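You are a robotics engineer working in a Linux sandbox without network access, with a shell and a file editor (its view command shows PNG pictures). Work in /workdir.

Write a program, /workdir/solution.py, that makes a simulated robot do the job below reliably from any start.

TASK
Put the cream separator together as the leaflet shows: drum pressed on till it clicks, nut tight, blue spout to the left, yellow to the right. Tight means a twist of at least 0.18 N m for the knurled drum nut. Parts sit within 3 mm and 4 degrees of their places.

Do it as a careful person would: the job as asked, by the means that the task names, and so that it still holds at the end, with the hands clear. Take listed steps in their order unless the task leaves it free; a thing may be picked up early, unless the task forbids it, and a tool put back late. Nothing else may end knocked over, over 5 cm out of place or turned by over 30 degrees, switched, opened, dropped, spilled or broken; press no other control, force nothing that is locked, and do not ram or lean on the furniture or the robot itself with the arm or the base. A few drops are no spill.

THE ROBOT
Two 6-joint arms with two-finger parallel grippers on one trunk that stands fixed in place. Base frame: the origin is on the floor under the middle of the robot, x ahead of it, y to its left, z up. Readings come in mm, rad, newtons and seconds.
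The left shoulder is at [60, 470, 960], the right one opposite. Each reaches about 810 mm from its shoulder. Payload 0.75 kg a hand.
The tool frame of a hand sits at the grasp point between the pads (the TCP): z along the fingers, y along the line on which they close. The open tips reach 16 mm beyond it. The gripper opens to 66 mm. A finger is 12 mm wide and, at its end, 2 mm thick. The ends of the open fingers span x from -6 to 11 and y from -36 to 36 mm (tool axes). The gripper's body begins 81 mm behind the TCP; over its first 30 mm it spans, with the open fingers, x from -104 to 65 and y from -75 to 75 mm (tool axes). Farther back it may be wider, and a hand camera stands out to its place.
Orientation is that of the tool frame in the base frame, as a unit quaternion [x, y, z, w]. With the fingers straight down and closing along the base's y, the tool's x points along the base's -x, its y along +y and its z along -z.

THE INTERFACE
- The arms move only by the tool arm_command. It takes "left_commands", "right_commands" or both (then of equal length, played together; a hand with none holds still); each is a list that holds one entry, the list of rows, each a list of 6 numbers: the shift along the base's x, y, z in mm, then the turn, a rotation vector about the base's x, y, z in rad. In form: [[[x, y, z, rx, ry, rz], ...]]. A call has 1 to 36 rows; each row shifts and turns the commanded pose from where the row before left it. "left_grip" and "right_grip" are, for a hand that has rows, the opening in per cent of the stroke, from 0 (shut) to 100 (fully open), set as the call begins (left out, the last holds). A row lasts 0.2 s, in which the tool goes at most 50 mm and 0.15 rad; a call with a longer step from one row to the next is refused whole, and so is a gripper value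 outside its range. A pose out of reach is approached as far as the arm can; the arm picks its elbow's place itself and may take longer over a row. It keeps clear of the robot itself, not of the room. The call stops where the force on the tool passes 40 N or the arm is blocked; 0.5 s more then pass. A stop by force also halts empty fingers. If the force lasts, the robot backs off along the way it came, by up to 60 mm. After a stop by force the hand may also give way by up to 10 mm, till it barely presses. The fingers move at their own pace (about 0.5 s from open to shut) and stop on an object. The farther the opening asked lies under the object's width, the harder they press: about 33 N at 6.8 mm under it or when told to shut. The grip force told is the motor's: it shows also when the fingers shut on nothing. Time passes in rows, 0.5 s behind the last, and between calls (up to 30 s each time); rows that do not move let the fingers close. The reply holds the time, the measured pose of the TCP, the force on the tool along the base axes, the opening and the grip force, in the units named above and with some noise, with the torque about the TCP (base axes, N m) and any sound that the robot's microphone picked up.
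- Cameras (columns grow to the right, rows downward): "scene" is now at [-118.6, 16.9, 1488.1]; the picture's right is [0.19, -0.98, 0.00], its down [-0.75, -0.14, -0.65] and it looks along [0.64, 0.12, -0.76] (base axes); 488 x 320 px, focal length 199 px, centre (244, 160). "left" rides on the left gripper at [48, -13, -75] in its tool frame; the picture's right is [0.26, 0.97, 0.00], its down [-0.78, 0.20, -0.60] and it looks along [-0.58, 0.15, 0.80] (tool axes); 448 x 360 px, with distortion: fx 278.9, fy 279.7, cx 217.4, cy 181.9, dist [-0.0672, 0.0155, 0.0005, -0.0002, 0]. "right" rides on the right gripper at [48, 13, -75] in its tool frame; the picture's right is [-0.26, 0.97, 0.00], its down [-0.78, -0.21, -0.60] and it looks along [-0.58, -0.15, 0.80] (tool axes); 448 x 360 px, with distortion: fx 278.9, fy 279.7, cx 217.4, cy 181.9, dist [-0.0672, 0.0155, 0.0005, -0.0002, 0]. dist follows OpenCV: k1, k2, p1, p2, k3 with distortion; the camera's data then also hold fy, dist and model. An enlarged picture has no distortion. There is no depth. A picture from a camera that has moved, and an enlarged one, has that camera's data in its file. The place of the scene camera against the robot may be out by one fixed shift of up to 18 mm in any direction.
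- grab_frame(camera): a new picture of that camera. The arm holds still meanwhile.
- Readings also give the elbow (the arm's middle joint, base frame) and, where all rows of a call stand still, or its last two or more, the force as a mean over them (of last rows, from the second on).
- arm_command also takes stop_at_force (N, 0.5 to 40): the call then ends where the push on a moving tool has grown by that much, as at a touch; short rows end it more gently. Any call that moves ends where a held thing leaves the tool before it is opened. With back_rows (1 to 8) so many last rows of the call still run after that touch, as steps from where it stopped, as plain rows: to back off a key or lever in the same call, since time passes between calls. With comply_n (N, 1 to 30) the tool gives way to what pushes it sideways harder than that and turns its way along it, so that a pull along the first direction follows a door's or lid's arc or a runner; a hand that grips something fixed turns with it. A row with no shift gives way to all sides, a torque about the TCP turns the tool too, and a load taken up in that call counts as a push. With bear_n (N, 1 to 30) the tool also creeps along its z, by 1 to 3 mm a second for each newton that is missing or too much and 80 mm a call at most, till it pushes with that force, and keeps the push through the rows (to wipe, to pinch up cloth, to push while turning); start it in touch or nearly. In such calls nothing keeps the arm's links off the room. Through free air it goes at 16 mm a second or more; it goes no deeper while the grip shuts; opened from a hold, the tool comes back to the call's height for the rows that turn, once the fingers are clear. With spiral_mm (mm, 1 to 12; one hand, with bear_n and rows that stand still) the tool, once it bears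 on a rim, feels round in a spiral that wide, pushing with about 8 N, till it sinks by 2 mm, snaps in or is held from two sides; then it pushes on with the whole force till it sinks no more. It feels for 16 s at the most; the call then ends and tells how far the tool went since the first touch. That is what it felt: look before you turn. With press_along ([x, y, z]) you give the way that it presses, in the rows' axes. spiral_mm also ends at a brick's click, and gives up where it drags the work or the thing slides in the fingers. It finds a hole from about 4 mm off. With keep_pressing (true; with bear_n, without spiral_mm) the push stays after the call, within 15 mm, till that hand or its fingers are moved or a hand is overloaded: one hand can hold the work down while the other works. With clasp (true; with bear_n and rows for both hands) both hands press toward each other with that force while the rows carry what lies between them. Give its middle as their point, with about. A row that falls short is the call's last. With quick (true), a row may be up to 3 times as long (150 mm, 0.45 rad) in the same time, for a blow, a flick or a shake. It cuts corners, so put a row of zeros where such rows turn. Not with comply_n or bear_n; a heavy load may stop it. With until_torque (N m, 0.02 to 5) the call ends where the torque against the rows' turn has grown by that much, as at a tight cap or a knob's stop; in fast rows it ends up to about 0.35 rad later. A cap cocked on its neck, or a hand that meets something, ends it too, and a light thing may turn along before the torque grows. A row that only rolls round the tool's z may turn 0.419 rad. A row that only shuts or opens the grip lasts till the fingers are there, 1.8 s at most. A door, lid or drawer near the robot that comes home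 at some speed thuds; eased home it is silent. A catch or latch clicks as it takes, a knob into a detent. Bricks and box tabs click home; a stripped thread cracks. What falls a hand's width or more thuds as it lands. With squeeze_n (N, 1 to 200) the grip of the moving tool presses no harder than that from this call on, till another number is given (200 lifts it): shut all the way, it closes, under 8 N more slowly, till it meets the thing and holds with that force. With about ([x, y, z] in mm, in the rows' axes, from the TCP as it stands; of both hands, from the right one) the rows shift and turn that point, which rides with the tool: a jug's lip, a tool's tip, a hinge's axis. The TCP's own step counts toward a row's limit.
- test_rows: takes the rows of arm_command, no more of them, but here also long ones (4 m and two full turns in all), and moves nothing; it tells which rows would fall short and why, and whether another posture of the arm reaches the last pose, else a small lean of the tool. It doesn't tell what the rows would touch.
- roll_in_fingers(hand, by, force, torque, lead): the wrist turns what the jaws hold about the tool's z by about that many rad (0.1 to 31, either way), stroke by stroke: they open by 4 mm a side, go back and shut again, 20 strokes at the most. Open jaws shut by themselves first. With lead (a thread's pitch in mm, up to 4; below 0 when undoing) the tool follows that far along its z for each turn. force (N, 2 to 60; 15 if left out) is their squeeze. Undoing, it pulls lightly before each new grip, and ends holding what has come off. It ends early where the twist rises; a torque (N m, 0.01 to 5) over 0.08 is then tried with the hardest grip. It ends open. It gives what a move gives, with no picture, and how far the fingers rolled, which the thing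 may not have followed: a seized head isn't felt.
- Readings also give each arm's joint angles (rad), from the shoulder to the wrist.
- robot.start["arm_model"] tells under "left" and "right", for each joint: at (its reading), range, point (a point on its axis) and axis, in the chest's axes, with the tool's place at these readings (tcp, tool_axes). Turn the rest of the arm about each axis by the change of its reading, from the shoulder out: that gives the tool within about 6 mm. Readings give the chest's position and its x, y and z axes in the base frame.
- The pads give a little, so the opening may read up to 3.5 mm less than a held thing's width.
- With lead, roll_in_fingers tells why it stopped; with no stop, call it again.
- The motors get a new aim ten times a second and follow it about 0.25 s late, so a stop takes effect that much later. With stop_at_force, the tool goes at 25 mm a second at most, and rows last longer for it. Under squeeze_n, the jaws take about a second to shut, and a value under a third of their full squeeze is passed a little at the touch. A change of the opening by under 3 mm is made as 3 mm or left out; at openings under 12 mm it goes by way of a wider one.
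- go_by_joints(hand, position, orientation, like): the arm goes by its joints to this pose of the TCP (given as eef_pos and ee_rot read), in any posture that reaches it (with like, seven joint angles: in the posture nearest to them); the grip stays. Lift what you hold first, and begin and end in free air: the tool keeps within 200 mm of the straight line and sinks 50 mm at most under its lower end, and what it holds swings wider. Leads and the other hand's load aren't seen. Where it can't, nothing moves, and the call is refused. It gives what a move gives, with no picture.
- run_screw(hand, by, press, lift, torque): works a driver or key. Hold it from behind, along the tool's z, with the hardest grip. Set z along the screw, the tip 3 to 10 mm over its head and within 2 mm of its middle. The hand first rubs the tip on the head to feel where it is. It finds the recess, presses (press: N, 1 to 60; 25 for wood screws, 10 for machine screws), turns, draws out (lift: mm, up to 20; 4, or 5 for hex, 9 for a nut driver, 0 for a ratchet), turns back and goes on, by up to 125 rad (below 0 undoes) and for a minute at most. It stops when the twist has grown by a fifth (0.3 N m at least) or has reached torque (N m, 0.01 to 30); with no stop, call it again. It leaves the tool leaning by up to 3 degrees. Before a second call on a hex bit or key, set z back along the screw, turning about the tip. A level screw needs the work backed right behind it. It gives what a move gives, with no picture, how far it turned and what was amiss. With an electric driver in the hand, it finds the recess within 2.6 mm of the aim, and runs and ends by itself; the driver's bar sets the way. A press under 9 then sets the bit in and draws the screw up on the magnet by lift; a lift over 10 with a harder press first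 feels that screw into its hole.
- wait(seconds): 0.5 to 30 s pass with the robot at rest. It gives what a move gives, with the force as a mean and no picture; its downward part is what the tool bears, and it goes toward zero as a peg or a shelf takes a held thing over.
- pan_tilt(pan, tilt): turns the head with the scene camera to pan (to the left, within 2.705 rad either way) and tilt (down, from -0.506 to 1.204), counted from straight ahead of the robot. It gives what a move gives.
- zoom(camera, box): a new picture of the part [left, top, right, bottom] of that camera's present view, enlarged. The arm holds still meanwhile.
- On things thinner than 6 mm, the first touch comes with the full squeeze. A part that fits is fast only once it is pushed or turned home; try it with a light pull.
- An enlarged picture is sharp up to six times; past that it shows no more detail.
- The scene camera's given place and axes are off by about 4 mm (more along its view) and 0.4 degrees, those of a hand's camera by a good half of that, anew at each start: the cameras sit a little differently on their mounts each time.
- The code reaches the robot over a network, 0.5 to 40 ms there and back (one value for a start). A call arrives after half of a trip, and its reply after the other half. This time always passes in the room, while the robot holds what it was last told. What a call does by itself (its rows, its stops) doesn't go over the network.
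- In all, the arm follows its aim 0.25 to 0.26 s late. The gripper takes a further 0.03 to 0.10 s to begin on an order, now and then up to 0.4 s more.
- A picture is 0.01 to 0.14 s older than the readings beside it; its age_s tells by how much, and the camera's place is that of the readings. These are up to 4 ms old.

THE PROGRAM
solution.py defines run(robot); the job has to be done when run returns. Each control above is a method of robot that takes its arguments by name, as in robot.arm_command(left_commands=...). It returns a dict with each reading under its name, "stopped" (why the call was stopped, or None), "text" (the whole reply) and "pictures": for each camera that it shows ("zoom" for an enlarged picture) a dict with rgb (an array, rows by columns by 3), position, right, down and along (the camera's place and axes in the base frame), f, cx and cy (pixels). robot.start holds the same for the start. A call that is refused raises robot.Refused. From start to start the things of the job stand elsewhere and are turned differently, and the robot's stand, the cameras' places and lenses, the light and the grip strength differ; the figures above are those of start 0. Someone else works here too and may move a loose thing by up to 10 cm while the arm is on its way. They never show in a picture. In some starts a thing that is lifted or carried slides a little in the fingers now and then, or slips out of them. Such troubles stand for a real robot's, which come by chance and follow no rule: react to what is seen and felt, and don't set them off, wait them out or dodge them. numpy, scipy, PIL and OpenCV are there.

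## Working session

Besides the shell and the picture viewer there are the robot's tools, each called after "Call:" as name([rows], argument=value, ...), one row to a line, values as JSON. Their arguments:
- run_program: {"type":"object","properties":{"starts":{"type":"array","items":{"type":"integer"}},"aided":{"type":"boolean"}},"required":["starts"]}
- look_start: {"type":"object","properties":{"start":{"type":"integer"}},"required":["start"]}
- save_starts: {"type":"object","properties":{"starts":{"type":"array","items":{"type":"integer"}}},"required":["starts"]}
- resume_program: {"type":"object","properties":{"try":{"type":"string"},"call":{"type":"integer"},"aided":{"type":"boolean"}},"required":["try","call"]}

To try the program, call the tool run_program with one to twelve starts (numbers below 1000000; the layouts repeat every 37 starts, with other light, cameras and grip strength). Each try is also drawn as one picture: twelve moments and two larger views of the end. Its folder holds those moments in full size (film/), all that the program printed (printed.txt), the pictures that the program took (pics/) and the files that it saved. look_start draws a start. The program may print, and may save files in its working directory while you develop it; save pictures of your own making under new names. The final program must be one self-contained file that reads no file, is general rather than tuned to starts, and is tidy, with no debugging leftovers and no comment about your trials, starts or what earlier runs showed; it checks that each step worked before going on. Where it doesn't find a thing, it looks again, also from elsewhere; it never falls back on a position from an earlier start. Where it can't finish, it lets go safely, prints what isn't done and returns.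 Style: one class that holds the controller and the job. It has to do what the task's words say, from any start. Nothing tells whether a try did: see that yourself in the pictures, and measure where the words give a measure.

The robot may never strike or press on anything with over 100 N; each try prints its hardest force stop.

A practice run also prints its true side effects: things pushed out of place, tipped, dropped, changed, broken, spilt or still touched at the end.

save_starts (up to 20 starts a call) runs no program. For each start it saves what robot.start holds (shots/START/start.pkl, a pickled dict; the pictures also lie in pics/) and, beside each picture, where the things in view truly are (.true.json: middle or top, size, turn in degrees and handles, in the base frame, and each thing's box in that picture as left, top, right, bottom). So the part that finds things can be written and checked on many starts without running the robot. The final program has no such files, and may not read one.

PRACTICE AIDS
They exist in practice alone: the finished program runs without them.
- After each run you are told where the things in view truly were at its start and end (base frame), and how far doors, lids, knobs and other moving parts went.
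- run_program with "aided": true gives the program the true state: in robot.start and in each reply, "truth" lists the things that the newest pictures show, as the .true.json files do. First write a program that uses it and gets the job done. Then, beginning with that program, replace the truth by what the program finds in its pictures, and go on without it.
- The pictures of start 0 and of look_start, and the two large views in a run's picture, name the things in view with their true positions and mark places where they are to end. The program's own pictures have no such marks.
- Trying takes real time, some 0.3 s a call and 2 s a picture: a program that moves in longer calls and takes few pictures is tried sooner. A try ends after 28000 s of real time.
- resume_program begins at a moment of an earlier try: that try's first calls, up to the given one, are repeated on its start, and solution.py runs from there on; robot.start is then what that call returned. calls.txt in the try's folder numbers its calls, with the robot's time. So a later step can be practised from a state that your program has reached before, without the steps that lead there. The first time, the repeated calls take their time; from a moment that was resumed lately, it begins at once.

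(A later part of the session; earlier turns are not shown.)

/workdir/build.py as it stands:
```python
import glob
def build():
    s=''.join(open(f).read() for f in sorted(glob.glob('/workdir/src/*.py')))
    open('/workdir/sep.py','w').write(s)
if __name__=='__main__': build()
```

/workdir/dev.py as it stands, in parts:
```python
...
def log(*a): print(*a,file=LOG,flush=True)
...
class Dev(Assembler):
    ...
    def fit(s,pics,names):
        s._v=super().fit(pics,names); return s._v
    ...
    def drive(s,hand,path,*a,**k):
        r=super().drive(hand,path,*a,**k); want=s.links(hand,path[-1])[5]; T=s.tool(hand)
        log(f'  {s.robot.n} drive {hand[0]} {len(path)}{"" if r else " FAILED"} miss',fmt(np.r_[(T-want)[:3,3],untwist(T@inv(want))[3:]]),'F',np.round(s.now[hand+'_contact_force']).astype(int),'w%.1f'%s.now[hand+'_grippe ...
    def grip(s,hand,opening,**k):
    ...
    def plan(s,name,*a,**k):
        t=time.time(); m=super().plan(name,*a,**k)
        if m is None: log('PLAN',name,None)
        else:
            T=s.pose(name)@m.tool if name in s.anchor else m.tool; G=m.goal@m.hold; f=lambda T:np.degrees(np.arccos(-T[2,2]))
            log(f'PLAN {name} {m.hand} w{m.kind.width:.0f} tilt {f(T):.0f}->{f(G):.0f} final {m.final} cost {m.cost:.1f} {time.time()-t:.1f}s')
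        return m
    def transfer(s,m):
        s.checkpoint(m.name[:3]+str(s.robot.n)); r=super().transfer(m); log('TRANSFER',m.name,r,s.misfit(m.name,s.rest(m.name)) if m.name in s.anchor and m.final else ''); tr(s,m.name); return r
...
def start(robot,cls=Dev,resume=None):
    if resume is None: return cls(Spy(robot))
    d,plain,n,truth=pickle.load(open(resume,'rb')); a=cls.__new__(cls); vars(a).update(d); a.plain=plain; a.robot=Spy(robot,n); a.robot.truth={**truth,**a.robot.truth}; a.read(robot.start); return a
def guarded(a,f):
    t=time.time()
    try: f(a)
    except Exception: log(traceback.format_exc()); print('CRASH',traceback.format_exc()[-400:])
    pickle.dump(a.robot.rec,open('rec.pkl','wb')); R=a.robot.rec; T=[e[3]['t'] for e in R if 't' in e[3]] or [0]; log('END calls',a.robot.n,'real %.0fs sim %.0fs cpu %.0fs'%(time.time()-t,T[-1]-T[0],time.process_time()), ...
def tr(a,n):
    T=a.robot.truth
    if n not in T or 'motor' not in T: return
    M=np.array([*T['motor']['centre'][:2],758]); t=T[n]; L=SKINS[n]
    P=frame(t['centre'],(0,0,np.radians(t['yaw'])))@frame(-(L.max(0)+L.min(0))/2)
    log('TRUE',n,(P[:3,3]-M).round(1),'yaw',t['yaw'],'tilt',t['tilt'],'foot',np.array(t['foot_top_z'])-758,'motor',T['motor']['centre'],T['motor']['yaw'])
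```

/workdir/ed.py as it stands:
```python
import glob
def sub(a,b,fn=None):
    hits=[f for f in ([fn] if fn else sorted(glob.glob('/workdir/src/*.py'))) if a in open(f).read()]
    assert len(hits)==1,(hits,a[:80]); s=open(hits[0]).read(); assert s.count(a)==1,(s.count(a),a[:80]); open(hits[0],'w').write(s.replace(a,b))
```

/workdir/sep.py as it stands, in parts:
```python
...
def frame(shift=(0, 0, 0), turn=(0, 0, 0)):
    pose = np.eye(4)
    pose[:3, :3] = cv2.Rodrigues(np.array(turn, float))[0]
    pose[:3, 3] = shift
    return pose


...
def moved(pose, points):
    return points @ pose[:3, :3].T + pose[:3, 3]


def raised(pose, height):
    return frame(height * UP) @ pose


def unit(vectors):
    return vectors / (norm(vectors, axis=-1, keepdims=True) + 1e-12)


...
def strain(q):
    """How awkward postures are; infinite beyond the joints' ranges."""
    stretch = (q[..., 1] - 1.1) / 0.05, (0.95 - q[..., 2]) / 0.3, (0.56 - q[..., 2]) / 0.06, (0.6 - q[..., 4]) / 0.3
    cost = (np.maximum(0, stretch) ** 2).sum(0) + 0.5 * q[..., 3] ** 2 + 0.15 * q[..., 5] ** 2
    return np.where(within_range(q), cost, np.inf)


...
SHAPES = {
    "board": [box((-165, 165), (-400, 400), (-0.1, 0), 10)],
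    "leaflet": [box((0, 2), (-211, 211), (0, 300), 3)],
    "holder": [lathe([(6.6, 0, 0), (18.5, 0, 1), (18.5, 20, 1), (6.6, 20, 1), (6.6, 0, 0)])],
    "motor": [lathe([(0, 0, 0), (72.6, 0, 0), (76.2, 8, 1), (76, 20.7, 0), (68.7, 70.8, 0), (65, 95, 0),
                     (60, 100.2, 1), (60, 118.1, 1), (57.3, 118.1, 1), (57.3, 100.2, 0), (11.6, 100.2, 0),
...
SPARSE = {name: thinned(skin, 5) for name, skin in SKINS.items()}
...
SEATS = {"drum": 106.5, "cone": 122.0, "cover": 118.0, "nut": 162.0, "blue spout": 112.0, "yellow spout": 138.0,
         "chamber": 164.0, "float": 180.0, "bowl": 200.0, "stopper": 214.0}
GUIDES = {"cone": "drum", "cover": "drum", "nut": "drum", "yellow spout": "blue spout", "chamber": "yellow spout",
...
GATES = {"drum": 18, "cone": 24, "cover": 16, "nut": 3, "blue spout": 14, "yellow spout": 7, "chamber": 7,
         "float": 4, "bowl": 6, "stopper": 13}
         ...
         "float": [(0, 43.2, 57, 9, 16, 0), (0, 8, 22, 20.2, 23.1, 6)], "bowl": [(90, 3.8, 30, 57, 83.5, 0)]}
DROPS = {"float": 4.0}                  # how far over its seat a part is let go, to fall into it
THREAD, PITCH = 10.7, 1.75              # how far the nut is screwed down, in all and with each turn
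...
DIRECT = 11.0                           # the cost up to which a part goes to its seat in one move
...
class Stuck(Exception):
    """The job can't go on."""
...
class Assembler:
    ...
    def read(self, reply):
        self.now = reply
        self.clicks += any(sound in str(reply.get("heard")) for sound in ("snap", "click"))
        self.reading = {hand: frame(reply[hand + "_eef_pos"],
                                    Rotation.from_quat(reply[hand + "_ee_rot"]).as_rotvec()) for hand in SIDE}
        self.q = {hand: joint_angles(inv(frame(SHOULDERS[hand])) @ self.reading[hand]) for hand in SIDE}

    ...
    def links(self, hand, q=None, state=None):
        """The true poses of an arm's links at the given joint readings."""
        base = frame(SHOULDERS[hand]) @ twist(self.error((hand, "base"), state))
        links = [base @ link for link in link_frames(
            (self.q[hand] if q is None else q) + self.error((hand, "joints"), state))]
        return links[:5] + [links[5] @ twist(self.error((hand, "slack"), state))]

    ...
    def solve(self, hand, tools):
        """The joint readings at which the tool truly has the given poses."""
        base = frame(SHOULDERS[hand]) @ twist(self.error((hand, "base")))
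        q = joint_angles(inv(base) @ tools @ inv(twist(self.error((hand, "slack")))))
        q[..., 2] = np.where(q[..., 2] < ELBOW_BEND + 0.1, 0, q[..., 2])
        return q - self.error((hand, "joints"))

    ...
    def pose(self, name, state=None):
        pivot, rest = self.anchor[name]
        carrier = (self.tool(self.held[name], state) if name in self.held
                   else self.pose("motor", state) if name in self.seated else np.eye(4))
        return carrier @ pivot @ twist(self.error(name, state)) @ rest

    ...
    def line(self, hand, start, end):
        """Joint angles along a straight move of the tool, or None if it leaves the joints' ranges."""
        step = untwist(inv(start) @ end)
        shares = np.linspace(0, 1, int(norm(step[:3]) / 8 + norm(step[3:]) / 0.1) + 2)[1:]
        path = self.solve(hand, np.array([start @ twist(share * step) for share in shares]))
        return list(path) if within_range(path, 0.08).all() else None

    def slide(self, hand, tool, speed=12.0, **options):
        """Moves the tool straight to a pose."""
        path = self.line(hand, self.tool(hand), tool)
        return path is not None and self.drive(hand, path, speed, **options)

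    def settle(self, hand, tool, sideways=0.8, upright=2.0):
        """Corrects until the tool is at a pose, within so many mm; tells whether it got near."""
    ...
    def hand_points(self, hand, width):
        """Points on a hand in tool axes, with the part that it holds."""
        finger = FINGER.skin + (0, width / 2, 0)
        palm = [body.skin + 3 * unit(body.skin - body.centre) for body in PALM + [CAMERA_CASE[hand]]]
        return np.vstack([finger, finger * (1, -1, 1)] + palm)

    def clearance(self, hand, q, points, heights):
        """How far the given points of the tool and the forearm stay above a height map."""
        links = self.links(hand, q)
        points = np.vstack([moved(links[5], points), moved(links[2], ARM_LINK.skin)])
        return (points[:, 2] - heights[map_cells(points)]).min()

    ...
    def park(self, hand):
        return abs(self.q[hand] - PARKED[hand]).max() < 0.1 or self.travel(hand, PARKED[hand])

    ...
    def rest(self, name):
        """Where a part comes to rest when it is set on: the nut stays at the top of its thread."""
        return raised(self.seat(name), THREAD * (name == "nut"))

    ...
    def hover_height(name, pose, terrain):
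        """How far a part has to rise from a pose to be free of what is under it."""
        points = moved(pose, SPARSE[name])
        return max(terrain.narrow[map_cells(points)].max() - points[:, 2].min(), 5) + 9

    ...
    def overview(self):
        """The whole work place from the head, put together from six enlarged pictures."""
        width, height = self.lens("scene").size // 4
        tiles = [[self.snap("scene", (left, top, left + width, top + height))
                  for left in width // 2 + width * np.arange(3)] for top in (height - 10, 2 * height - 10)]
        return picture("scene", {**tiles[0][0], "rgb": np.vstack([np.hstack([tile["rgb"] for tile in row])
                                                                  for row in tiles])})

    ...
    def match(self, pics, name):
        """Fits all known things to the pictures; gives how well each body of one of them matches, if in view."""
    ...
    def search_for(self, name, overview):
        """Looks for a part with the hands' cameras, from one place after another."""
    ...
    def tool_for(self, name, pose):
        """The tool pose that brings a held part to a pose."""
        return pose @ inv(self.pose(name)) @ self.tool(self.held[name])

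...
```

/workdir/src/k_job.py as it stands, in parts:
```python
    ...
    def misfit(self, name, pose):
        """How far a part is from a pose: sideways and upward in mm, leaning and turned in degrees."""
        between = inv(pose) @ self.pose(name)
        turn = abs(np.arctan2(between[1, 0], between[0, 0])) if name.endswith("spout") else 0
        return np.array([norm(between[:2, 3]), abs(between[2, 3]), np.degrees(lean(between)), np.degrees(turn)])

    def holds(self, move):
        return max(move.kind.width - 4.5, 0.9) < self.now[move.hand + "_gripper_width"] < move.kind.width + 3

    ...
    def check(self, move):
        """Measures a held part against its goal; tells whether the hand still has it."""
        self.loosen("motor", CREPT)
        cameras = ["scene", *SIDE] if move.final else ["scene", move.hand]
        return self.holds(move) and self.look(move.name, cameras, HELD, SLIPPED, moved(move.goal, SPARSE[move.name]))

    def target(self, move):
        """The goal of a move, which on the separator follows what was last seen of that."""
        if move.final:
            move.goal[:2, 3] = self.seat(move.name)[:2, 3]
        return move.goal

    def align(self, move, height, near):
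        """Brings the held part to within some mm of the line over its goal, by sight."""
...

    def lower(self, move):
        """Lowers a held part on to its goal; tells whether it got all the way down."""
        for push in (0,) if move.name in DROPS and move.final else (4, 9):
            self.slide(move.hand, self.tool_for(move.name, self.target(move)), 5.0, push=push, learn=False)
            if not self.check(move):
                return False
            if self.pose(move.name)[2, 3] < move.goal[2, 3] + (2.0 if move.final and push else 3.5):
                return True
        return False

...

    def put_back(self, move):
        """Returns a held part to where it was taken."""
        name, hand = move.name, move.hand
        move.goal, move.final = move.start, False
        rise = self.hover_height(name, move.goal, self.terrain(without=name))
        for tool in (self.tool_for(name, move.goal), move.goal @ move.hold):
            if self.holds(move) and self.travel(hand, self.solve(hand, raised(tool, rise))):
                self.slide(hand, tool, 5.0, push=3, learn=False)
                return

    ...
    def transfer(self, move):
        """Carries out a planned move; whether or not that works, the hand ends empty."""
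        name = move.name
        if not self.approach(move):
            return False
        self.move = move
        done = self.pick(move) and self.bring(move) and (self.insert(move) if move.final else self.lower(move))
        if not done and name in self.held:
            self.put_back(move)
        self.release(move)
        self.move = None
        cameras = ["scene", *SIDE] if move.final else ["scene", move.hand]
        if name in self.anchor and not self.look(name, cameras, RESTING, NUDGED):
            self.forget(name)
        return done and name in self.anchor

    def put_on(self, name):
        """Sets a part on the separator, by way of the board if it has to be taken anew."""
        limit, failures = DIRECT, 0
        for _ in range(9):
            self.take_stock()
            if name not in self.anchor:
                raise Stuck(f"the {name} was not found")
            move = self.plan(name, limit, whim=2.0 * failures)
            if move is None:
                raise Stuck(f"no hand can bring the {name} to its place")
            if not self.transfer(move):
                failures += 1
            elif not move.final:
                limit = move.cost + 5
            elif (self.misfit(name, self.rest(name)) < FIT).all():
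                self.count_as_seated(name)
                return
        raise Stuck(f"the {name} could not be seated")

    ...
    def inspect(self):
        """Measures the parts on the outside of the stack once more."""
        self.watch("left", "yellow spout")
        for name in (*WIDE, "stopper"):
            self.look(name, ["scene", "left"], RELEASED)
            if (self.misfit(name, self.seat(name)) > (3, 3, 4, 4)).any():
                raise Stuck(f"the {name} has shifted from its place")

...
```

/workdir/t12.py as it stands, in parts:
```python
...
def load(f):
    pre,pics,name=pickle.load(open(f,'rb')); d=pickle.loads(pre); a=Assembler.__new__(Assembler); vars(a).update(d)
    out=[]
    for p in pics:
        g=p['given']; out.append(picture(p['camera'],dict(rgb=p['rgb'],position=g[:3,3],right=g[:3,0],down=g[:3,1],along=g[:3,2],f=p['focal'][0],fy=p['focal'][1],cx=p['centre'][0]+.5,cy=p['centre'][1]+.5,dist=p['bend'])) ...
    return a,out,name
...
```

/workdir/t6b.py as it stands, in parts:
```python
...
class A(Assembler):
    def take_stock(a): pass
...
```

```bash
cd /workdir; cat > t18.py <<'E'
from t12 import *
a,pics,name=load('runs/032_start42/ov/0515.pkl'); a.match(pics,name); m=a.move; hand=m.hand
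rise=a.hover_height(name,m.goal,a.terrain(without=name)); goal=a.solve(hand,a.tool_for(name,raised(m.goal,rise)))
print('rise',rise,'q',a.q[hand],'goal',goal,'planned',a.solve(hand,raised(m.goal,rise)@m.hold), strain(goal))
terrain=a.terrain(hand); points=np.vstack([a.hand_points(hand,2.4),moved(inv(a.tool(hand))@a.pose(name),SPARSE[name])])
for q in (a.q[hand],goal):
    tool=a.links(hand,q)[5]; homeward=unit(np.r_[SHOULDERS[hand][:2]-tool[:2,3],0]); print('clear',a.clearance(hand,q,points,terrain.narrow),a.clearance(hand,q,points,terrain.wide))
    for r,b in ((0,0),(25,0),(50,0),(50,40),(90,0),(90,50),(90,110),(140,0),(140,70),(140,150),(200,0),(200,100),(200,200),(270,120),(30,100)):
        path=a.line(hand,tool,frame(r*UP+b*homeward)@tool)
        print(r,b,a.solve(hand,frame(r*UP+b*homeward)@tool),None if path is None else (round(a.clearance(hand,path[-1],points,terrain.wide)),round(min(a.clearance(hand,p,points,terrain.narrow) for p in path))))
E
python t18.py
```

```text
rise 26.59423828125 q [ 0.45  1.11  0.68 -0.34  1.77  2.42] goal [ 0.4   0.98  0.49  0.42  1.35 -0.87] planned [ 0.41  0.95  0.56  0.4   1.3  -0.82] 3.6976387056864466
clear 12.023324010707256 1.023324010707256
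0 0 [ 0.45  1.11  0.68 -0.34  1.77  2.42] (1, 12)
25 0 [ 0.45  1.07  0.66 -0.35  1.82  2.4 ] (26, 18)
50 0 [ 0.45  1.05  0.62 -0.35  1.88  2.38] (51, 19)
50 40 [ 0.46  0.83  1.04 -0.33  1.69  2.46] (51, 18)
90 0 [ 0.45  1.03  0.52 -0.37  1.99  2.33] (91, 20)
90 50 [ 0.46  0.75  1.06 -0.34  1.75  2.44] (77, 19)
90 110 [ 0.48  0.54  1.44 -0.32  1.6   2.51] (66, 17)
140 0 [ 0.45  1.11 -0.01 -0.42  2.22  2.22] None
140 70 [ 0.47  0.62  1.12 -0.34  1.82  2.42] (120, 19)
140 150 [ 0.5   0.35  1.57 -0.32  1.66  2.51] (110, 17)
200 0 [ 0.45  1.02 -0.01 -0.45  2.3   2.16] None
200 100 [ 0.48  0.47  1.17 -0.34  1.92  2.39] (177, 19)
200 200 [ 0.52  0.14  1.67 -0.31  1.77  2.49] (169, 18)
270 120 [ 0.49  0.4   1.05 -0.37  2.09  2.32] (245, 19)
30 100 [ 0.48  0.66  1.44 -0.33  1.48  2.55] (7, 13)
clear 15.499999999999773 -29.601989746093977
0 0 [ 0.4   0.98  0.49  0.42  1.35 -0.87] (-30, 15)
25 0 [ 0.4   1.05 -0.01  0.41  1.49 -0.81] None
50 0 [ 0.4   1.06 -0.01  0.4   1.57 -0.78] None
50 40 [ 0.4   0.72  0.83  0.43  1.29 -0.9 ] (1, -9)
90 0 [ 0.4   0.99 -0.01  0.4   1.62 -0.75] None
90 50 [ 0.39  0.68  0.77  0.42  1.39 -0.86] (41, -3)
90 110 [ 0.38  0.41  1.22  0.44  1.22 -0.95] (98, -16)
140 0 [ 0.4   0.92 -0.01  0.4   1.69 -0.73] None
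140 70 [ 0.39  0.61  0.71  0.41  1.5  -0.82] (91, -2)
140 150 [ 0.36  0.26  1.28  0.43  1.31 -0.93] (240, -15)
200 0 [ 0.4   0.84 -0.01  0.41  1.76 -0.7 ] None
200 100 [ 0.38  0.55  0.62  0.41  1.65 -0.77] (198, -2)
200 200 [ 0.34  0.1   1.3   0.43  1.45 -0.89] (327, -14)
270 120 [ 0.37  0.65 -0.01  0.44  1.95 -0.64] None
30 100 [ 0.38  0.47  1.31  0.48  1.08 -1.03] (28, -26)
```

```bash
cd /workdir; PYTHONPATH=. python - <<'E'
from ed import sub
sub('''        """How far a part has to rise from a pose to be free of what is under it."""
        points = moved(pose, SPARSE[name])
''','''        """How far a part has to rise from a pose to be free of what is under it or reaches through it."""
        points = moved(pose, np.vstack([SPARSE[name], SHAPES[name][0].centre]))
''')
s=open('src/k_job.py').read()
i=s.index('    def lower(self'); j=s.index('    def put_back(self')
new='''    def gap(self, move):
        """How far a held part is over its goal."""
        return self.pose(move.name)[2, 3] - move.goal[2, 3]

    def lower(self, move):
        """Lowers a held part gently on to its goal; tells whether it got there, or into its tight fit."""
        for push in (0,) if move.name in DROPS and move.final else (4, 9):
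            self.slide(move.hand, self.tool_for(move.name, self.target(move)), 5.0, push=push, learn=False)
            if not self.check(move):
                return False
            if self.gap(move) < (TIGHT_FITS.get(move.name, 2.0) if move.final and push else 3.5):
                return True
        return False

    def press(self, move):
        """Pushes a held part into its tight fit, harder and harder, until it clicks or is seen to be home."""
        for push in range(12, 62, 6):
            self.slide(move.hand, self.tool_for(move.name, move.goal), push=push, learn=False)
            hardest = self.now["stopped"] or self.now[move.hand + "_contact_force"][2] > 34
            if self.clicks or move.name != "drum" and self.check(move) and self.gap(move) < 0.8 + hardest:
                return True
            if hardest or not self.holds(move):
                break
        return False

    def insert(self, move):
        """Fits a held part into its seat, lifting it and aiming anew if it jams."""
        self.clicks = 0
        for attempt in range(3):
            if attempt:
                self.slide(move.hand, raised(self.tool(move.hand), 8))
            if not self.align(move, GATES[move.name] + 5, 0.8):
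                break
            if self.lower(move):
                home = move.name not in TIGHT_FITS or self.press(move)
                self.slide(move.hand, self.tool_for(move.name, raised(move.goal, self.gap(move))), learn=False)
                self.settle(move.hand, self.tool_for(move.name, self.target(move)), 0.7, 2.5)
                return home
            if not self.holds(move):
                break
        return False

'''
open('src/k_job.py','w').write(s[:i]+new+s[j:])
sub('''DROPS = {''','''TIGHT_FITS = {"drum": 2.5, "stopper": 9.0}      # parts that have to be pressed home, from how far over their seats
DROPS = {''')
sub('"stopper": 214.0}','"stopper": 214.7}')
sub('''        if not done and name in self.held:
            self.put_back(move)
''','''        if not done and name in self.held and (self.misfit(name, self.rest(name)) > (3, 9, 5, 180)).any():
            self.put_back(move)
''')
sub('''        limit, failures = DIRECT, 0
        for _ in range(9):
            self.take_stock()
            if name not in self.anchor:
                raise Stuck(f"the {name} was not found")
            move = self.plan(name, limit, whim=2.0 * failures)
            if move is None:
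                raise Stuck(f"no hand can bring the {name} to its place")
            if not self.transfer(move):
''','''        limit, failures = DIRECT, 0
        for _ in range(9):
            self.take_stock()
            move = self.plan(name, limit, whim=2.0 * failures) if name in self.anchor else None
            if move is None and self.search_for(name, self.overview()):
                move = self.plan(name, limit)
            if move is None:
                raise Stuck(f"no hand can bring the {name} to its place" if name in self.anchor
                            else f"the {name} was not found")
            if not self.transfer(move):
''')
E
python build.py; cat > solution.py <<'E'
import sys; sys.path.insert(0,'/workdir')
from dev import *
class X(Dev):
    def press(s,m):
        for push in range(12,50,6):
            s.slide(m.hand,s.tool_for(m.name,m.goal),push=push,learn=False); F=s.now[m.hand+'_contact_force']; s.check(m); log('PUSH',push,F,'gap %.1f'%s.gap(m),s.robot.truth['stopper']['foot_top_z'],s.robot.truth['bowl']['foot_top_z'])
            if F[2]>34: break
        return True
def job(a):
    a.put_on('stopper'); a.inspect(); a.park('left'); a.park('right'); a.overview(); [tr(a,n) for n in SEATS]
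def run(robot): guarded(start(robot,X,'/workdir/runs/032_start39/ck_sto750.pkl'),job)
E
cat t6b.py | head -30; (OMP_NUM_THREADS=1 nohup python t6b.py $(seq 0 36) > /tmp/plans.txt 2>&1 &)
```

```text
from t6 import *
class A(Assembler):
    def take_stock(a): pass
    def transfer(a,m): a.out+=' ['+desc(a,m)+str((m.goal-a.pose('motor'))[:2,3].round())+']'; a.assume(m.name,m.goal,[0]*6)
for s in map(int,sys.argv[1:]):
    a=setup(s); a.__class__=A; t0=time.time(); a.out=f'{s}: '
    for n in SEATS:
        if n in('drum','blue spout'): a.free_stopper()
        a.out+=' '+n[:3]+':'; lim=DIRECT
        for k in range(3):
            m=a.plan(n,lim)
            if m is None: a.out+='NONE'; break
            a.out+=desc(a,m)+('' if m.final else '>')
            if m.final: break
            a.assume(n,m.goal,[0]*6); lim=m.cost+5
        a.assume(n,a.seat(n),[0]*6); a.count_as_seated(n)
    print(a.out,'%.0fs'%(time.time()-t0),flush=True)
```

Call:
resume_program(try="032_start39", call=751, aided=true)

```text
start 39: the program ran to its end; ended at 1432 s after 688 calls; force stops 0; side effects: none; picture: runs/033_start39/film.png
truly, at the start (base frame, mm): dividing cone middle [304.0, -49.0, 775.0], turned 101.0 degrees; drum cover middle [340.0, -185.0, 780.0], turned -123.0 degrees; skim milk spout middle [555.0, -265.0, 774.0], turned 0.0 degrees; cream spout middle [358.0, -332.0, 774.0], turned -67.0 degrees; float chamber middle [355.0, 171.0, 779.0], turned 45.0 degrees; milk float middle [365.0, 304.0, 769.0], turned -177.0 degrees; separator bowl middle [601.0, 286.0, 800.0], turned -44.0 degrees; milk stopper middle [628.0, -70.0, 810.0], turned -53.0 degrees; separator drum middle [350.0, 25.0, 792.0], turned -90.0 degrees; knurled drum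 nut middle [425.0, -150.0, 764.0], turned 119.0 degrees; separator motor middle [515.0, -25.0, 820.0], turned -90.0 degrees; dairy board middle [465.0, -25.0, 764.0], turned -90.0 degrees
truly, at the end (base frame, mm): dividing cone middle [514.0, -26.0, 897.0], turned 43.0 degrees; skim milk spout middle [516.0, 14.0, 886.0], turned 179.0 degrees; cream spout middle [515.0, -60.0, 912.0], turned -1.0 degrees; float chamber middle [516.0, -28.0, 943.0], turned 14.0 degrees; milk float middle [518.0, -29.0, 949.0], turned -89.0 degrees; separator bowl middle [516.0, -29.0, 1000.0], turned -21.0 degrees; milk stopper middle [515.0, -29.0, 1018.0], turned -92.0 degrees; separator drum middle [514.0, -26.0, 899.0], turned -113.0 degrees; knurled drum nut middle [514.0, -26.0, 926.0], turned 74.0 degrees; separator motor middle [514.0, -26.0, 820.0], turned -90.0 degrees; dairy board middle [464.0, -25.0, 764.0], turned -90.0 degrees; cream separator leaflet middle [804.0, -289.0, 883.0], turned -96.0 degrees
CRASH  call last):
  File "/workdir/dev.py", line 98, in guarded
    try: f(a)
         ~^^^
  File "solution.py", line 10, in job
    a.put_on('stopper'); a.inspect(); a.park('left'); a.park('right'); a.overview(); [tr(a,n) for n in SEATS]
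    ~~~~~~~~^^^^^^^^^^^
  File "/workdir/sep.py", line 1555, in put_on
    raise Stuck(f"the {name} could not be seated")
sep.Stuck: the stopper could not be seated
```

```bash
cd /workdir; grep -E "PUSH|TRANSFER|TRUE|PLAN|heard|False" runs/033_start39/log.txt | cut -c1-170 | head -70; cat /tmp/plans.txt | cut -c1-330
```

```text
PLAN stopper right w12 tilt 65->65 final True cost 16.4 3.4s
  780 drive r 3 miss [0.4 -0.3 5.9|0.6 -0.0 -0.3] F [3 0 9] w10.9 {'push': 4, 'learn': False}
  784 drive r 1 miss [0.8 -0.8 6.0|0.7 0.1 -0.2] F [ 4  0 14] w10.9 {'push': 12, 'learn': False}
PUSH 12 [4.3, 0.0, 14.0] gap 6.5 [978.0, 1083.0] [958.0, 1042.0]
  788 drive r 1 miss [1.1 -1.0 0.6|0.5 0.3 -0.3] F [-2 -3 13] w10.9 {'push': 18, 'learn': False}
PUSH 18 [-1.8, -3.1, 13.1] gap 1.0 [972.0, 1077.0] [958.0, 1042.0]
  792 drive r 1 miss [1.3 -3.0 -3.9|-0.1 0.7 -0.3] F [-2 -3 15] w10.9 {'push': 24, 'learn': False}
PUSH 24 [-2.0, -3.4, 15.3] gap -2.7 [968.0, 1074.0] [958.0, 1042.0]
  796 drive r 2 miss [1.7 -3.9 -6.7|-0.3 1.0 -0.6] F [-5 -3 18] w10.9 {'push': 30, 'learn': False}
PUSH 30 [-5.1, -3.3, 18.4] gap -5.3 [965.0, 1072.0] [958.0, 1042.0]
  800 drive r 2 miss [1.6 -4.5 -7.2|-0.8 0.9 -0.4] F [-6 -5 21] w10.9 {'push': 36, 'learn': False}
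PUSH 36 [-6.5, -4.6, 21.2] gap -5.5 [965.0, 1072.0] [958.0, 1042.0]
  804 drive r 2 miss [1.6 -5.1 -7.6|-0.5 1.1 -0.5] F [-8 -6 24] w10.9 {'push': 42, 'learn': False}
PUSH 42 [-7.7, -5.8, 23.6] gap -5.5 [965.0, 1072.0] [958.0, 1042.0]
  808 drive r 3 miss [1.6 -5.7 -8.2|-1.0 1.1 -0.2] F [-10  -7  26] w10.9 {'push': 48, 'learn': False}
PUSH 48 [-9.6, -7.0, 25.9] gap -5.4 [965.0, 1072.0] [958.0, 1042.0]
  812 drive r 2 miss [0.5 -0.6 -0.3|0.1 0.4 -0.3] F [-9 -6 -6] w10.9 {'learn': False}
TRANSFER stopper True [0.08 5.39 1.07 0.  ]
TRUE stopper [  2.    0.  208.9] yaw -91.0 tilt 1 foot [208. 313.] motor [514.0, -26.0, 820.0] -90.0
PLAN stopper right w12 tilt 61->60 final True cost 2.3 0.4s
  855 drive r 3 miss [0.6 -0.8 -3.2|-0.3 0.1 0.1] F [7 2 5] w10.9 {'push': 4, 'learn': False}
  859 drive r 1 miss [0.6 -1.1 -3.5|-0.3 0.2 0.1] F [-1 -2  6] w10.9 {'push': 12, 'learn': False}
PUSH 12 [-1.2, -2.5, 5.6] gap -3.5 [968.0, 1073.0] [950.0, 1053.0]
  863 drive r 1 miss [0.5 -1.1 -3.5|-0.3 0.2 -0.1] F [ 1 -1 11] w10.9 {'push': 18, 'learn': False}
PUSH 18 [0.6, -1.2, 10.6] gap -3.4 [968.0, 1073.0] [950.0, 1053.0]
  867 drive r 1 miss [0.4 -1.4 -3.5|-0.2 0.1 -0.2] F [ 5  2 18] w10.9 {'push': 24, 'learn': False}
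PUSH 24 [5.1, 2.2, 17.6] gap -3.7 [968.0, 1073.0] [950.0, 1053.0]
  871 drive r 1 miss [-0.1 -1.2 -3.7|-0.3 0.2 -0.1] F [-3 -2 16] w10.9 {'push': 30, 'learn': False}
PUSH 30 [-3.4, -1.6, 16.1] gap -3.8 [968.0, 1073.0] [950.0, 1053.0]
  875 drive r 1 miss [-0.3 -1.1 -3.9|-0.2 0.1 -0.0] F [-4 -3 20] w10.9 {'push': 36, 'learn': False}
PUSH 36 [-3.5, -2.8, 20.3] gap -3.8 [968.0, 1073.0] [950.0, 1053.0]
  879 drive r 1 miss [-0.7 -1.1 -3.7|-0.4 0.0 0.1] F [-4 -1 24] w10.9 {'push': 42, 'learn': False}
PUSH 42 [-3.6, -0.9, 24.1] gap -3.9 [968.0, 1073.0] [951.0, 1053.0]
  883 drive r 1 miss [-1.1 -1.2 -4.2|-0.3 -0.2 0.1] F [-2  0 29] w10.9 {'push': 48, 'learn': False}
PUSH 48 [-2.0, 0.3, 28.7] gap -3.9 [968.0, 1073.0] [951.0, 1053.0]
  887 drive r 1 miss [0.8 -0.2 1.4|0.3 -0.3 -0.3] F [3 2 0] w10.9 {'learn': False}
TRANSFER stopper True [2.34 3.53 1.38 0.  ]
TRUE stopper [  2.    0.  210.9] yaw -91.0 tilt 2 foot [210. 315.] motor [514.0, -26.0, 820.0] -90.0
PLAN stopper right w12 tilt 64->65 final True cost 2.3 0.4s
  931 drive r 3 miss [-0.2 -1.6 -3.8|-0.3 0.2 0.1] F [3 1 3] w10.9 {'push': 4, 'learn': False}
  935 drive r 1 miss [-0.3 -1.7 -3.8|-0.4 0.4 0.3] F [ 0 -2  8] w10.9 {'push': 12, 'learn': False}
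PUSH 12 [0.4, -1.5, 8.3] gap -3.7 [968.0, 1073.0] [952.0, 1052.0]
  939 drive r 1 miss [-0.2 -1.5 -3.7|-0.4 0.3 0.3] F [-6 -4 11] w10.9 {'push': 18, 'learn': False}
PUSH 18 [-6.3, -4.1, 11.1] gap -3.8 [968.0, 1073.0] [952.0, 1052.0]
  943 drive r 1 miss [-0.4 -1.5 -3.9|-0.4 0.4 0.1] F [ 5  2 16] w10.9 {'push': 24, 'learn': False}
PUSH 24 [4.9, 2.4, 16.5] gap -3.9 [968.0, 1073.0] [952.0, 1052.0]
  947 drive r 1 miss [-0.6 -1.4 -3.6|-0.5 0.1 0.2] F [-1  0 18] w10.9 {'push': 30, 'learn': False}
PUSH 30 [-0.8, -0.3, 18.2] gap -3.9 [968.0, 1073.0] [952.0, 1051.0]
  951 drive r 1 miss [-0.8 -1.1 -4.0|-0.7 0.1 0.3] F [-2  0 23] w10.9 {'push': 36, 'learn': False}
PUSH 36 [-1.9, 0.0, 23.0] gap -3.9 [968.0, 1073.0] [952.0, 1051.0]
  955 drive r 1 miss [-1.1 -0.8 -4.0|-0.7 0.2 0.5] F [ 4  2 28] w10.9 {'push': 42, 'learn': False}
PUSH 42 [3.5, 2.2, 27.8] gap -4.1 [968.0, 1073.0] [952.0, 1051.0]
  959 drive r 1 miss [-1.9 0.3 -4.5|-0.9 -0.4 0.7] F [ 2  4 31] w10.9 {'push': 48, 'learn': False}
PUSH 48 [2.1, 4.5, 31.3] gap -4.2 [967.0, 1073.0] [952.0, 1051.0]
  963 drive r 1 miss [0.1 -0.5 3.5|-0.1 -0.2 0.2] F [ 7  4 -2] w10.9 {'learn': False}
TRANSFER stopper True [2.38 3.86 2.65 0.  ]
TRUE stopper [  2.    0.  209.9] yaw -88.0 tilt 3 foot [209. 315.] motor [514.0, -26.0, 820.0] -90.0
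PLAN stopper right w12 tilt 63->65 final True cost 2.4 0.3s
  999 drive r 3 miss [-1.2 -1.7 -4.1|-0.7 0.2 0.3] F [1 1 2] w10.9 {'push': 4, 'learn': False}
  1003 drive r 1 miss [-1.0 -1.4 -4.1|-0.5 0.4 0.4] F [-2 -2  8] w10.9 {'push': 12, 'learn': False}
PUSH 12 [-1.5, -1.9, 7.6] gap -4.1 [968.0, 1073.0] [955.0, 1048.0]
  1007 drive r 1 miss [-1.0 -1.6 -4.2|-0.5 0.2 0.4] F [ 2 -1 12] w10.9 {'push': 18, 'learn': False}
PUSH 18 [2.5, -0.7, 11.9] gap -4.1 [968.0, 1073.0] [955.0, 1048.0]
  1011 drive r 1 miss [-1.1 -1.4 -4.2|-0.4 0.2 0.4] F [ 1  0 15] w10.9 {'push': 24, 'learn': False}
PUSH 24 [0.6, 0.3, 15.4] gap -4.2 [968.0, 1072.0] [956.0, 1048.0]
  1015 drive r 1 miss [-1.1 -1.2 -4.2|-0.5 0.3 0.4] F [-1 -2 18] w10.9 {'push': 30, 'learn': False}
PUSH 30 [-1.3, -2.0, 17.9] gap -4.3 [968.0, 1072.0] [956.0, 1048.0]
  1019 drive r 1 miss [-1.3 -1.2 -4.3|-0.4 0.3 0.5] F [-6 -4 20] w10.9 {'push': 36, 'learn': False}
PUSH 36 [-6.3, -3.7, 19.9] gap -4.3 [968.0, 1072.0] [956.0, 1048.0]
  1023 drive r 1 miss [-1.3 -1.1 -4.2|-0.5 0.3 0.5] F [-6 -3 23] w10.9 {'push': 42, 'learn': False}
0:  dru:L14/38c1 con:L22/38c1 cov:L35/38c1 nut:R29/45c2 blu:R3/0c9>L3/38c1 yel:R3/45c3 cha:L3/38c2 flo:L43/38c2 bow:L4/38c1 sto:L44/60c7 2s
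1:  [L9/30-75c15@57[-165.  270.]] dru:R14/15c0 con:R22/15c0 cov:R35/15c0 nut:R29/15c0 blu:R3/0c1 yel:R50/8c1 cha:R3/8c0 flo:L43/8c8>R43/15c0 bow:L4/15c8>R4/8c0 sto:R12/40c1 5s
2:  dru:R14/30c1 con:R22/30c1 cov:L35/45c1 nut:R29/30c1 blu:R3/0c9>R3/23c1 yel:R50/30c2 cha:R3/38c1 flo:L43/38c2 bow:L4/38c1 sto:R12/60c16s-48E 6s
3:  dru:R14/23c0 con:R22/23c1 cov:R35/23c1 nut:R29/15c1 blu:R3/15c1 yel:R3/8c1 cha:R3/30c0 flo:L43/53c3 bow:L4/45c3 sto:L12/75c8E 1s
4:  dru:R14/30c1 con:R22/30c1 cov:L35/38c1 nut:R29/30c1 blu:R3/0c9>R3/23c1 yel:R50/30c2 cha:R3/38c1 flo:L43/38c2 bow:L4/38c2 sto:L44/60c5 2s
5:  [L44/65c17[-90. 210.]] dru:R14/23c0 con:R22/23c1 cov:R35/23c1 nut:R29/23c1 blu:R3/23c6 yel:R3/15c2 cha:R3/23c0 flo:L43/0c8>R43/23c0 bow:L4/8c8>R4/23c0 sto:R44/45c1 5s
6:  dru:R14/30c1 con:R22/30c1 cov:R35/30c1 nut:R29/30c1 blu:R3/0c9>R3/23c1 yel:R50/30c2 cha:R3/38c1 flo:L43/0c8>R43/30c0 bow:L4/8c9>R4/30c1 sto:L12/50c13>R44/55c3 7s
7:  [L12/45c12[-165.  300.]] dru:R14/23c0 con:R22/23c1 cov:R35/23c1 nut:R29/23c1 blu:R3/23c6 yel:R50/23c1 cha:R3/23c0 flo:L43/8c8>R43/23c0 bow:L4/0c8>R4/23c0 sto:R12/60c3 5s
8:  [L12/25c11[-65. 180.]] dru:R14/30c1 con:R22/30c1 cov:L35/38c1 nut:R29/30c1 blu:R3/23c7 yel:R3/23c2 cha:R3/38c1 flo:L43/38c2 bow:L4/38c2 sto:R12/55c2 6s
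9:  dru:R14/30c1 con:R22/30c1 cov:L35/38c1 nut:R29/30c1 blu:R3/30c3 yel:R3/23c2 cha:R3/38c1 flo:L43/38c2 bow:L4/38c2 sto:L12/65c5 1s
10:  dru:R14/30c1 con:R22/30c1 cov:L35/38c1 nut:R29/30c1 blu:R3/0c9>R3/23c1 yel:R50/30c2 cha:R3/30c1 flo:L43/38c2 bow:L4/38c2 sto:R44/70c8 2s
11:  dru:R14/30c1 con:R22/30c1 cov:L35/38c1 nut:R29/30c1 blu:R3/0c9>R3/23c1 yel:R50/30c1 cha:R3/38c1 flo:L43/38c2 bow:L4/38c2 sto:L44/55c7 2s
12:  dru:R14/30c1 con:L22/38c1 cov:L35/38c2 nut:R29/30c1 blu:R3/0c9>R3/23c1 yel:R50/30c2 cha:R3/38c1 flo:L43/38c2 bow:L4/38c2 sto:L12/65c8s24 5s
13:  [L12/35c11[-190.  -90.]] dru:R14/30c1 con:R22/30c1 cov:R35/30c1 nut:R29/30c1 blu:R3/0c9>R3/23c1 yel:R50/30c2 cha:R3/38c1 flo:L43/38c2 bow:L4/38c1 sto:R12/60c2 7s
14:  [L44/55c17[-65. 210.]] dru:R14/23c1 con:R22/30c1 cov:L35/38c1 nut:R29/30c1 blu:R3/0c9>R3/23c1 yel:R50/30c2 cha:R3/38c1 flo:L43/38c2 bow:L4/38c1 sto:R44/60c4 5s
15:  [L12/45c13[-140.   90.]] dru:R14/30c1 con:R22/30c1 cov:L35/38c1 nut:R29/30c1 blu:R3/0c9>R3/23c1 yel:R50/30c2 cha:R3/30c0 flo:L43/38c2 bow:L4/38c1 sto:R12/60c3 5s
16:  [R12/65c21s-24[ -90. -180.]] dru:L14/30c1 con:L22/30c0 cov:R35/52c7 nut:L29/45c2 blu:R3/8c9>L3/23c1 yel:R50/0c9>L50/30c1 cha:L3/23c1 flo:L43/30c1 bow:L4/30c1 sto:L12/65c3 5s
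17:  dru:L14/15c0 con:L22/23c0 cov:L35/23c0 nut:L29/30c1 blu:R3/0c9>L3/15c0 yel:L3/45c2 cha:L3/15c0 flo:L43/23c1 bow:L4/23c0 sto:L9/42c20LY@46>L44/28-65c3 9s
18:  dru:R14/30c1 con:L22/38c1 cov:R35/30c1 nut:R29/30c1 blu:R3/0c9>R3/23c1 yel:R50/30c2 cha:R3/38c1 flo:L43/38c2 bow:L4/38c1 sto:L12/65c4 2s
19:  dru:L14/30c1 con:L22/30c1 cov:L35/30c1 nut:L29/30c0 blu:R3/8c9>L3/30c0 yel:R50/0c9>L50/30c1 cha:L3/23c1 flo:L43/30c1 bow:L4/30c1 sto:L12/65c8s-16 2s
20:  dru:R14/45c2 con:R22/45c3 cov:R35/52c3 nut:R29/45c2 blu:R3/15c10>R3/45c2 yel:R3/45c4 cha:R3/45c4 flo:L43/52c8 bow:L4/8c10>R4/45c3 sto:L12/30c15>R44/65c6 6s
21:  dru:R14/30c1 con:R22/30c1 cov:L35/38c1 nut:R29/30c1 blu:R3/0c9>R3/23c1 yel:R50/30c2 cha:R3/38c1 flo:L43/38c2 bow:L4/38c2 sto:L44/50c8 2s
22:  [L12/60c21s32[-90. 240.]] dru:L14/23c1 con:L22/30c1 cov:L35/30c1 nut:L29/38c1 blu:R3/0c9>L3/23c0 yel:R50/38c3 cha:L3/23c1 flo:L43/30c2 bow:L4/30c1 sto:L12/60c3 5s
23:  dru:R14/30c1 con:R22/30c1 cov:R35/30c1 nut:R29/30c1 blu:R3/0c9>R3/23c1 yel:R3/23c2 cha:R3/38c1 flo:L43/38c2 bow:L4/38c1 sto:L44/60c5 2s
24:  dru:L14/23c1 con:L22/30c1 cov:L35/30c0 nut:R29/38c2 blu:R3/0c9>L3/23c0 yel:R3/30c3 cha:L3/23c1 flo:L43/30c2 bow:L4/30c1 sto:L12/60c4s8 2s
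25:  [R9/30c17LY@42[-115. -330.]] dru:R14/15c0 con:R22/15c0 cov:R35/15c0 nut:R29/15c0 blu:R3/0c1 yel:R50/8c1 cha:R3/8c0 flo:R43/38c1 bow:L4/0c8>R4/8c0 sto:R44/28-65c3 6s
26:  dru:R14/30c1 con:R22/30c1 cov:R35/30c1 nut:R29/30c1 blu:R3/0c9>R3/23c1 yel:R3/23c2 cha:R3/38c1 flo:L43/38c2 bow:L4/38c2 sto:L44/60c5 2s
27:  dru:R14/30c1 con:R22/30c0 cov:L35/38c1 nut:R29/30c1 blu:R3/0c9>R3/23c1 yel:R50/30c2 cha:L3/38c2 flo:L43/38c2 bow:L4/38c2 sto:L12/65c5s8 2s
28:  dru:R14/30c1 con:R22/30c1 cov:R35/30c1 nut:R29/30c1 blu:R3/0c9>R3/23c1 yel:R50/30c2 cha:R3/30c0 flo:L43/0c8>R43/30c0 bow:L4/0c9>R4/30c1 sto:L44/70c12 6s
29:  dru:R14/8c0 con:R22/15c0 cov:R35/15c0 nut:R29/8c0 blu:R3/0c1 yel:R3/0c1 cha:R3/15c0 flo:L43/38c2 bow:L4/38c2 sto:L44/65c6 1s
30:  dru:R14/15c0 con:R22/15c0 cov:R35/15c0 nut:R29/15c0 blu:R3/0c1 yel:R50/8c1 cha:R3/8c0 flo:L43/0c8>R43/15c0 bow:L4/8c8>R4/8c0 sto:L44/55c15>R44/35c1 6s
31:  dru:R14/30c1 con:R22/30c1 cov:L35/38c1 nut:R29/30c1 blu:R3/0c9>R3/23c1 yel:R50/30c1 cha:R3/38c1 flo:L43/38c2 bow:L4/38c1 sto:R12/60c12s48 6s
32:  dru:L14/23c1 con:L22/30c1 cov:L35/30c0 nut:L29/38c1 blu:R3/0c9>L3/30c0 yel:R50/38c2 cha:L3/23c1 flo:L43/30c2 bow:L4/30c1 sto:L44/55c3 2s
33:  dru:R14/30c1 con:R22/30c1 cov:R35/30c1 nut:R29/30c1 blu:R3/0c9>R3/23c1 yel:R50/30c2 cha:R3/38c1 flo:L43/0c8>R43/30c0 bow:L4/0c9>R4/30c1 sto:L44/70c14 6s
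34:  [L12/55c20s-18E[-90. 210.]] dru:R14/23c0 con:R22/23c1 cov:R35/23c1 nut:R29/23c1 blu:R3/15c1 yel:R3/8c1 cha:R3/30c0 flo:L43/45c3 bow:L4/45c3 sto:R12/50c1 5s
35:  dru:R14/23c0 con:R22/23c1 cov:R35/23c1 nut:R29/23c1 blu:R3/15c1 yel:R3/8c1 cha:R3/23c0 flo:L43/52c3 bow:L4/45c3 sto:R12/70c12s-6E 5s
36:  dru:R14/30c1 con:R22/30c1 cov:L35/38c1 nut:R29/30c1 blu:R3/0c9>R3/23c1 yel:R50/30c2 cha:R3/38c1 flo:L43/38c2 bow:L4/38c2 sto:L12/65c5 2s
```

View /workdir/runs/033_start39/film.png

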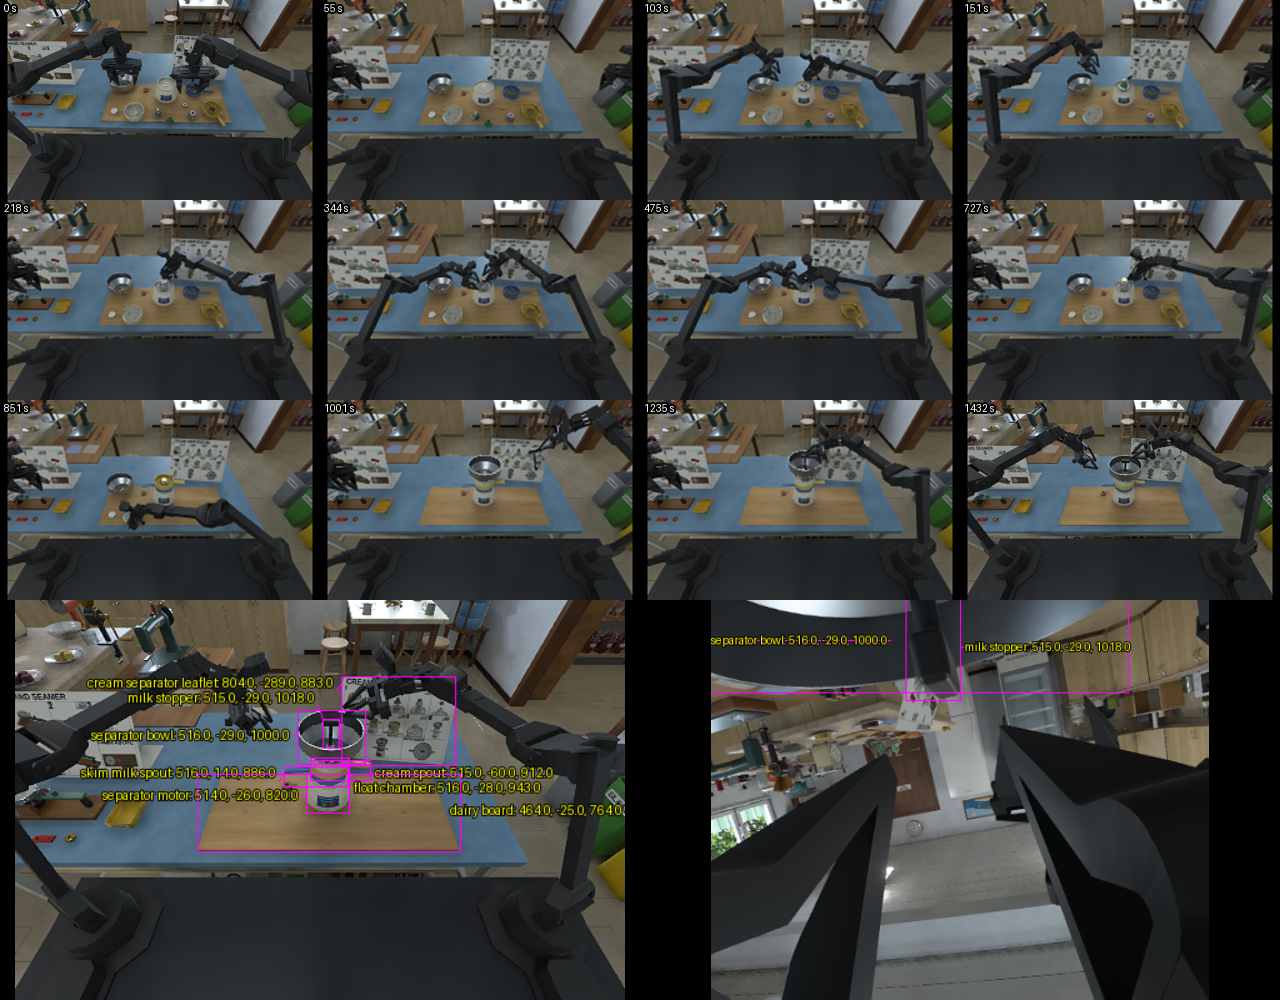

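```bash
cd /workdir; ls start0 start0/pics; python - <<'E'
import json
d=json.load(open('shots/0/pics/000_scene.true.json'))
print([k for k in d])
for t in d['things']:
    if 'stopper' in t['name'] or 'bowl' in t['name']: print(t)
for k in d:
    if k!='things': print(k,d[k])
E
ls runs/033_start39/ov | sed -n 1,80p | tr '\n' ' '
```

```text
start0:
pics

start0/pics:
000_left.json
000_left.png
000_right.json
000_right.png
000_scene.json
000_scene.png
['time_s', 'things']
{'name': 'separator bowl', 'centre': [580.0, 323.0, 800.0], 'size': [184.0, 184.0, 84.0], 'yaw': -90.0, 'tilt': 0, 'foot_top_z': [758.0, 842.0], 'box': [187, 117, 226, 149]}
{'name': 'milk stopper', 'centre': [695.0, 107.0, 802.0], 'size': [44.0, 20.0, 104.0], 'yaw': -122.0, 'tilt': 0, 'foot_top_z': [750.0, 854.0], 'box': [250, 115, 258, 133]}
time_s 0.0
0760.pkl 0760_right.jpg 0762.pkl 0762_right.jpg 0764.pkl 0764_right.jpg 0767.pkl 0767_right.jpg 0775.pkl 0775_left.jpg 0775_right.jpg 0775_scene.jpg 0779.pkl 0779_left.jpg 0779_right.jpg 0779_scene.jpg 0783.pkl 0783_left.jpg 0783_right.jpg 0783_scene.jpg 0787.pkl 0787_left.jpg 0787_right.jpg 0787_scene.jpg 0791.pkl 0791_left.jpg 0791_right.jpg 0791_scene.jpg 0795.pkl 0795_left.jpg 0795_right.jpg 0795_scene.jpg 0799.pkl 0799_left.jpg 0799_right.jpg 0799_scene.jpg 0799b.pkl 0799b_left.jpg 0799b_right.jpg 0799b_scene.jpg 0803.pkl 0803_left.jpg 0803_right.jpg 0803_scene.jpg 0803b.pkl 0803b_left.jpg 0803b_right.jpg 0803b_scene.jpg 0807.pkl 0807_left.jpg 0807_right.jpg 0807_scene.jpg 0807b.pkl 0807b_left.jpg 0807b_right.jpg 0807b_scene.jpg 0811.pkl 0811_left.jpg 0811_right.jpg 0811_scene.jpg 0811b.pkl 0811b_left.jpg 0811b_right.jpg 0811b_scene.jpg 0822.pkl 0822_left.jpg 0822_right.jpg 0822_scene.jpg 0832.pkl 0832_right.jpg 0834.pkl 0834_right.jpg 0834b.pkl 0834b_right.jpg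 0836.pkl 0836_right.jpg 0840.pkl 0840_right.jpg 0849.pkl 0849_left.jpg 
```

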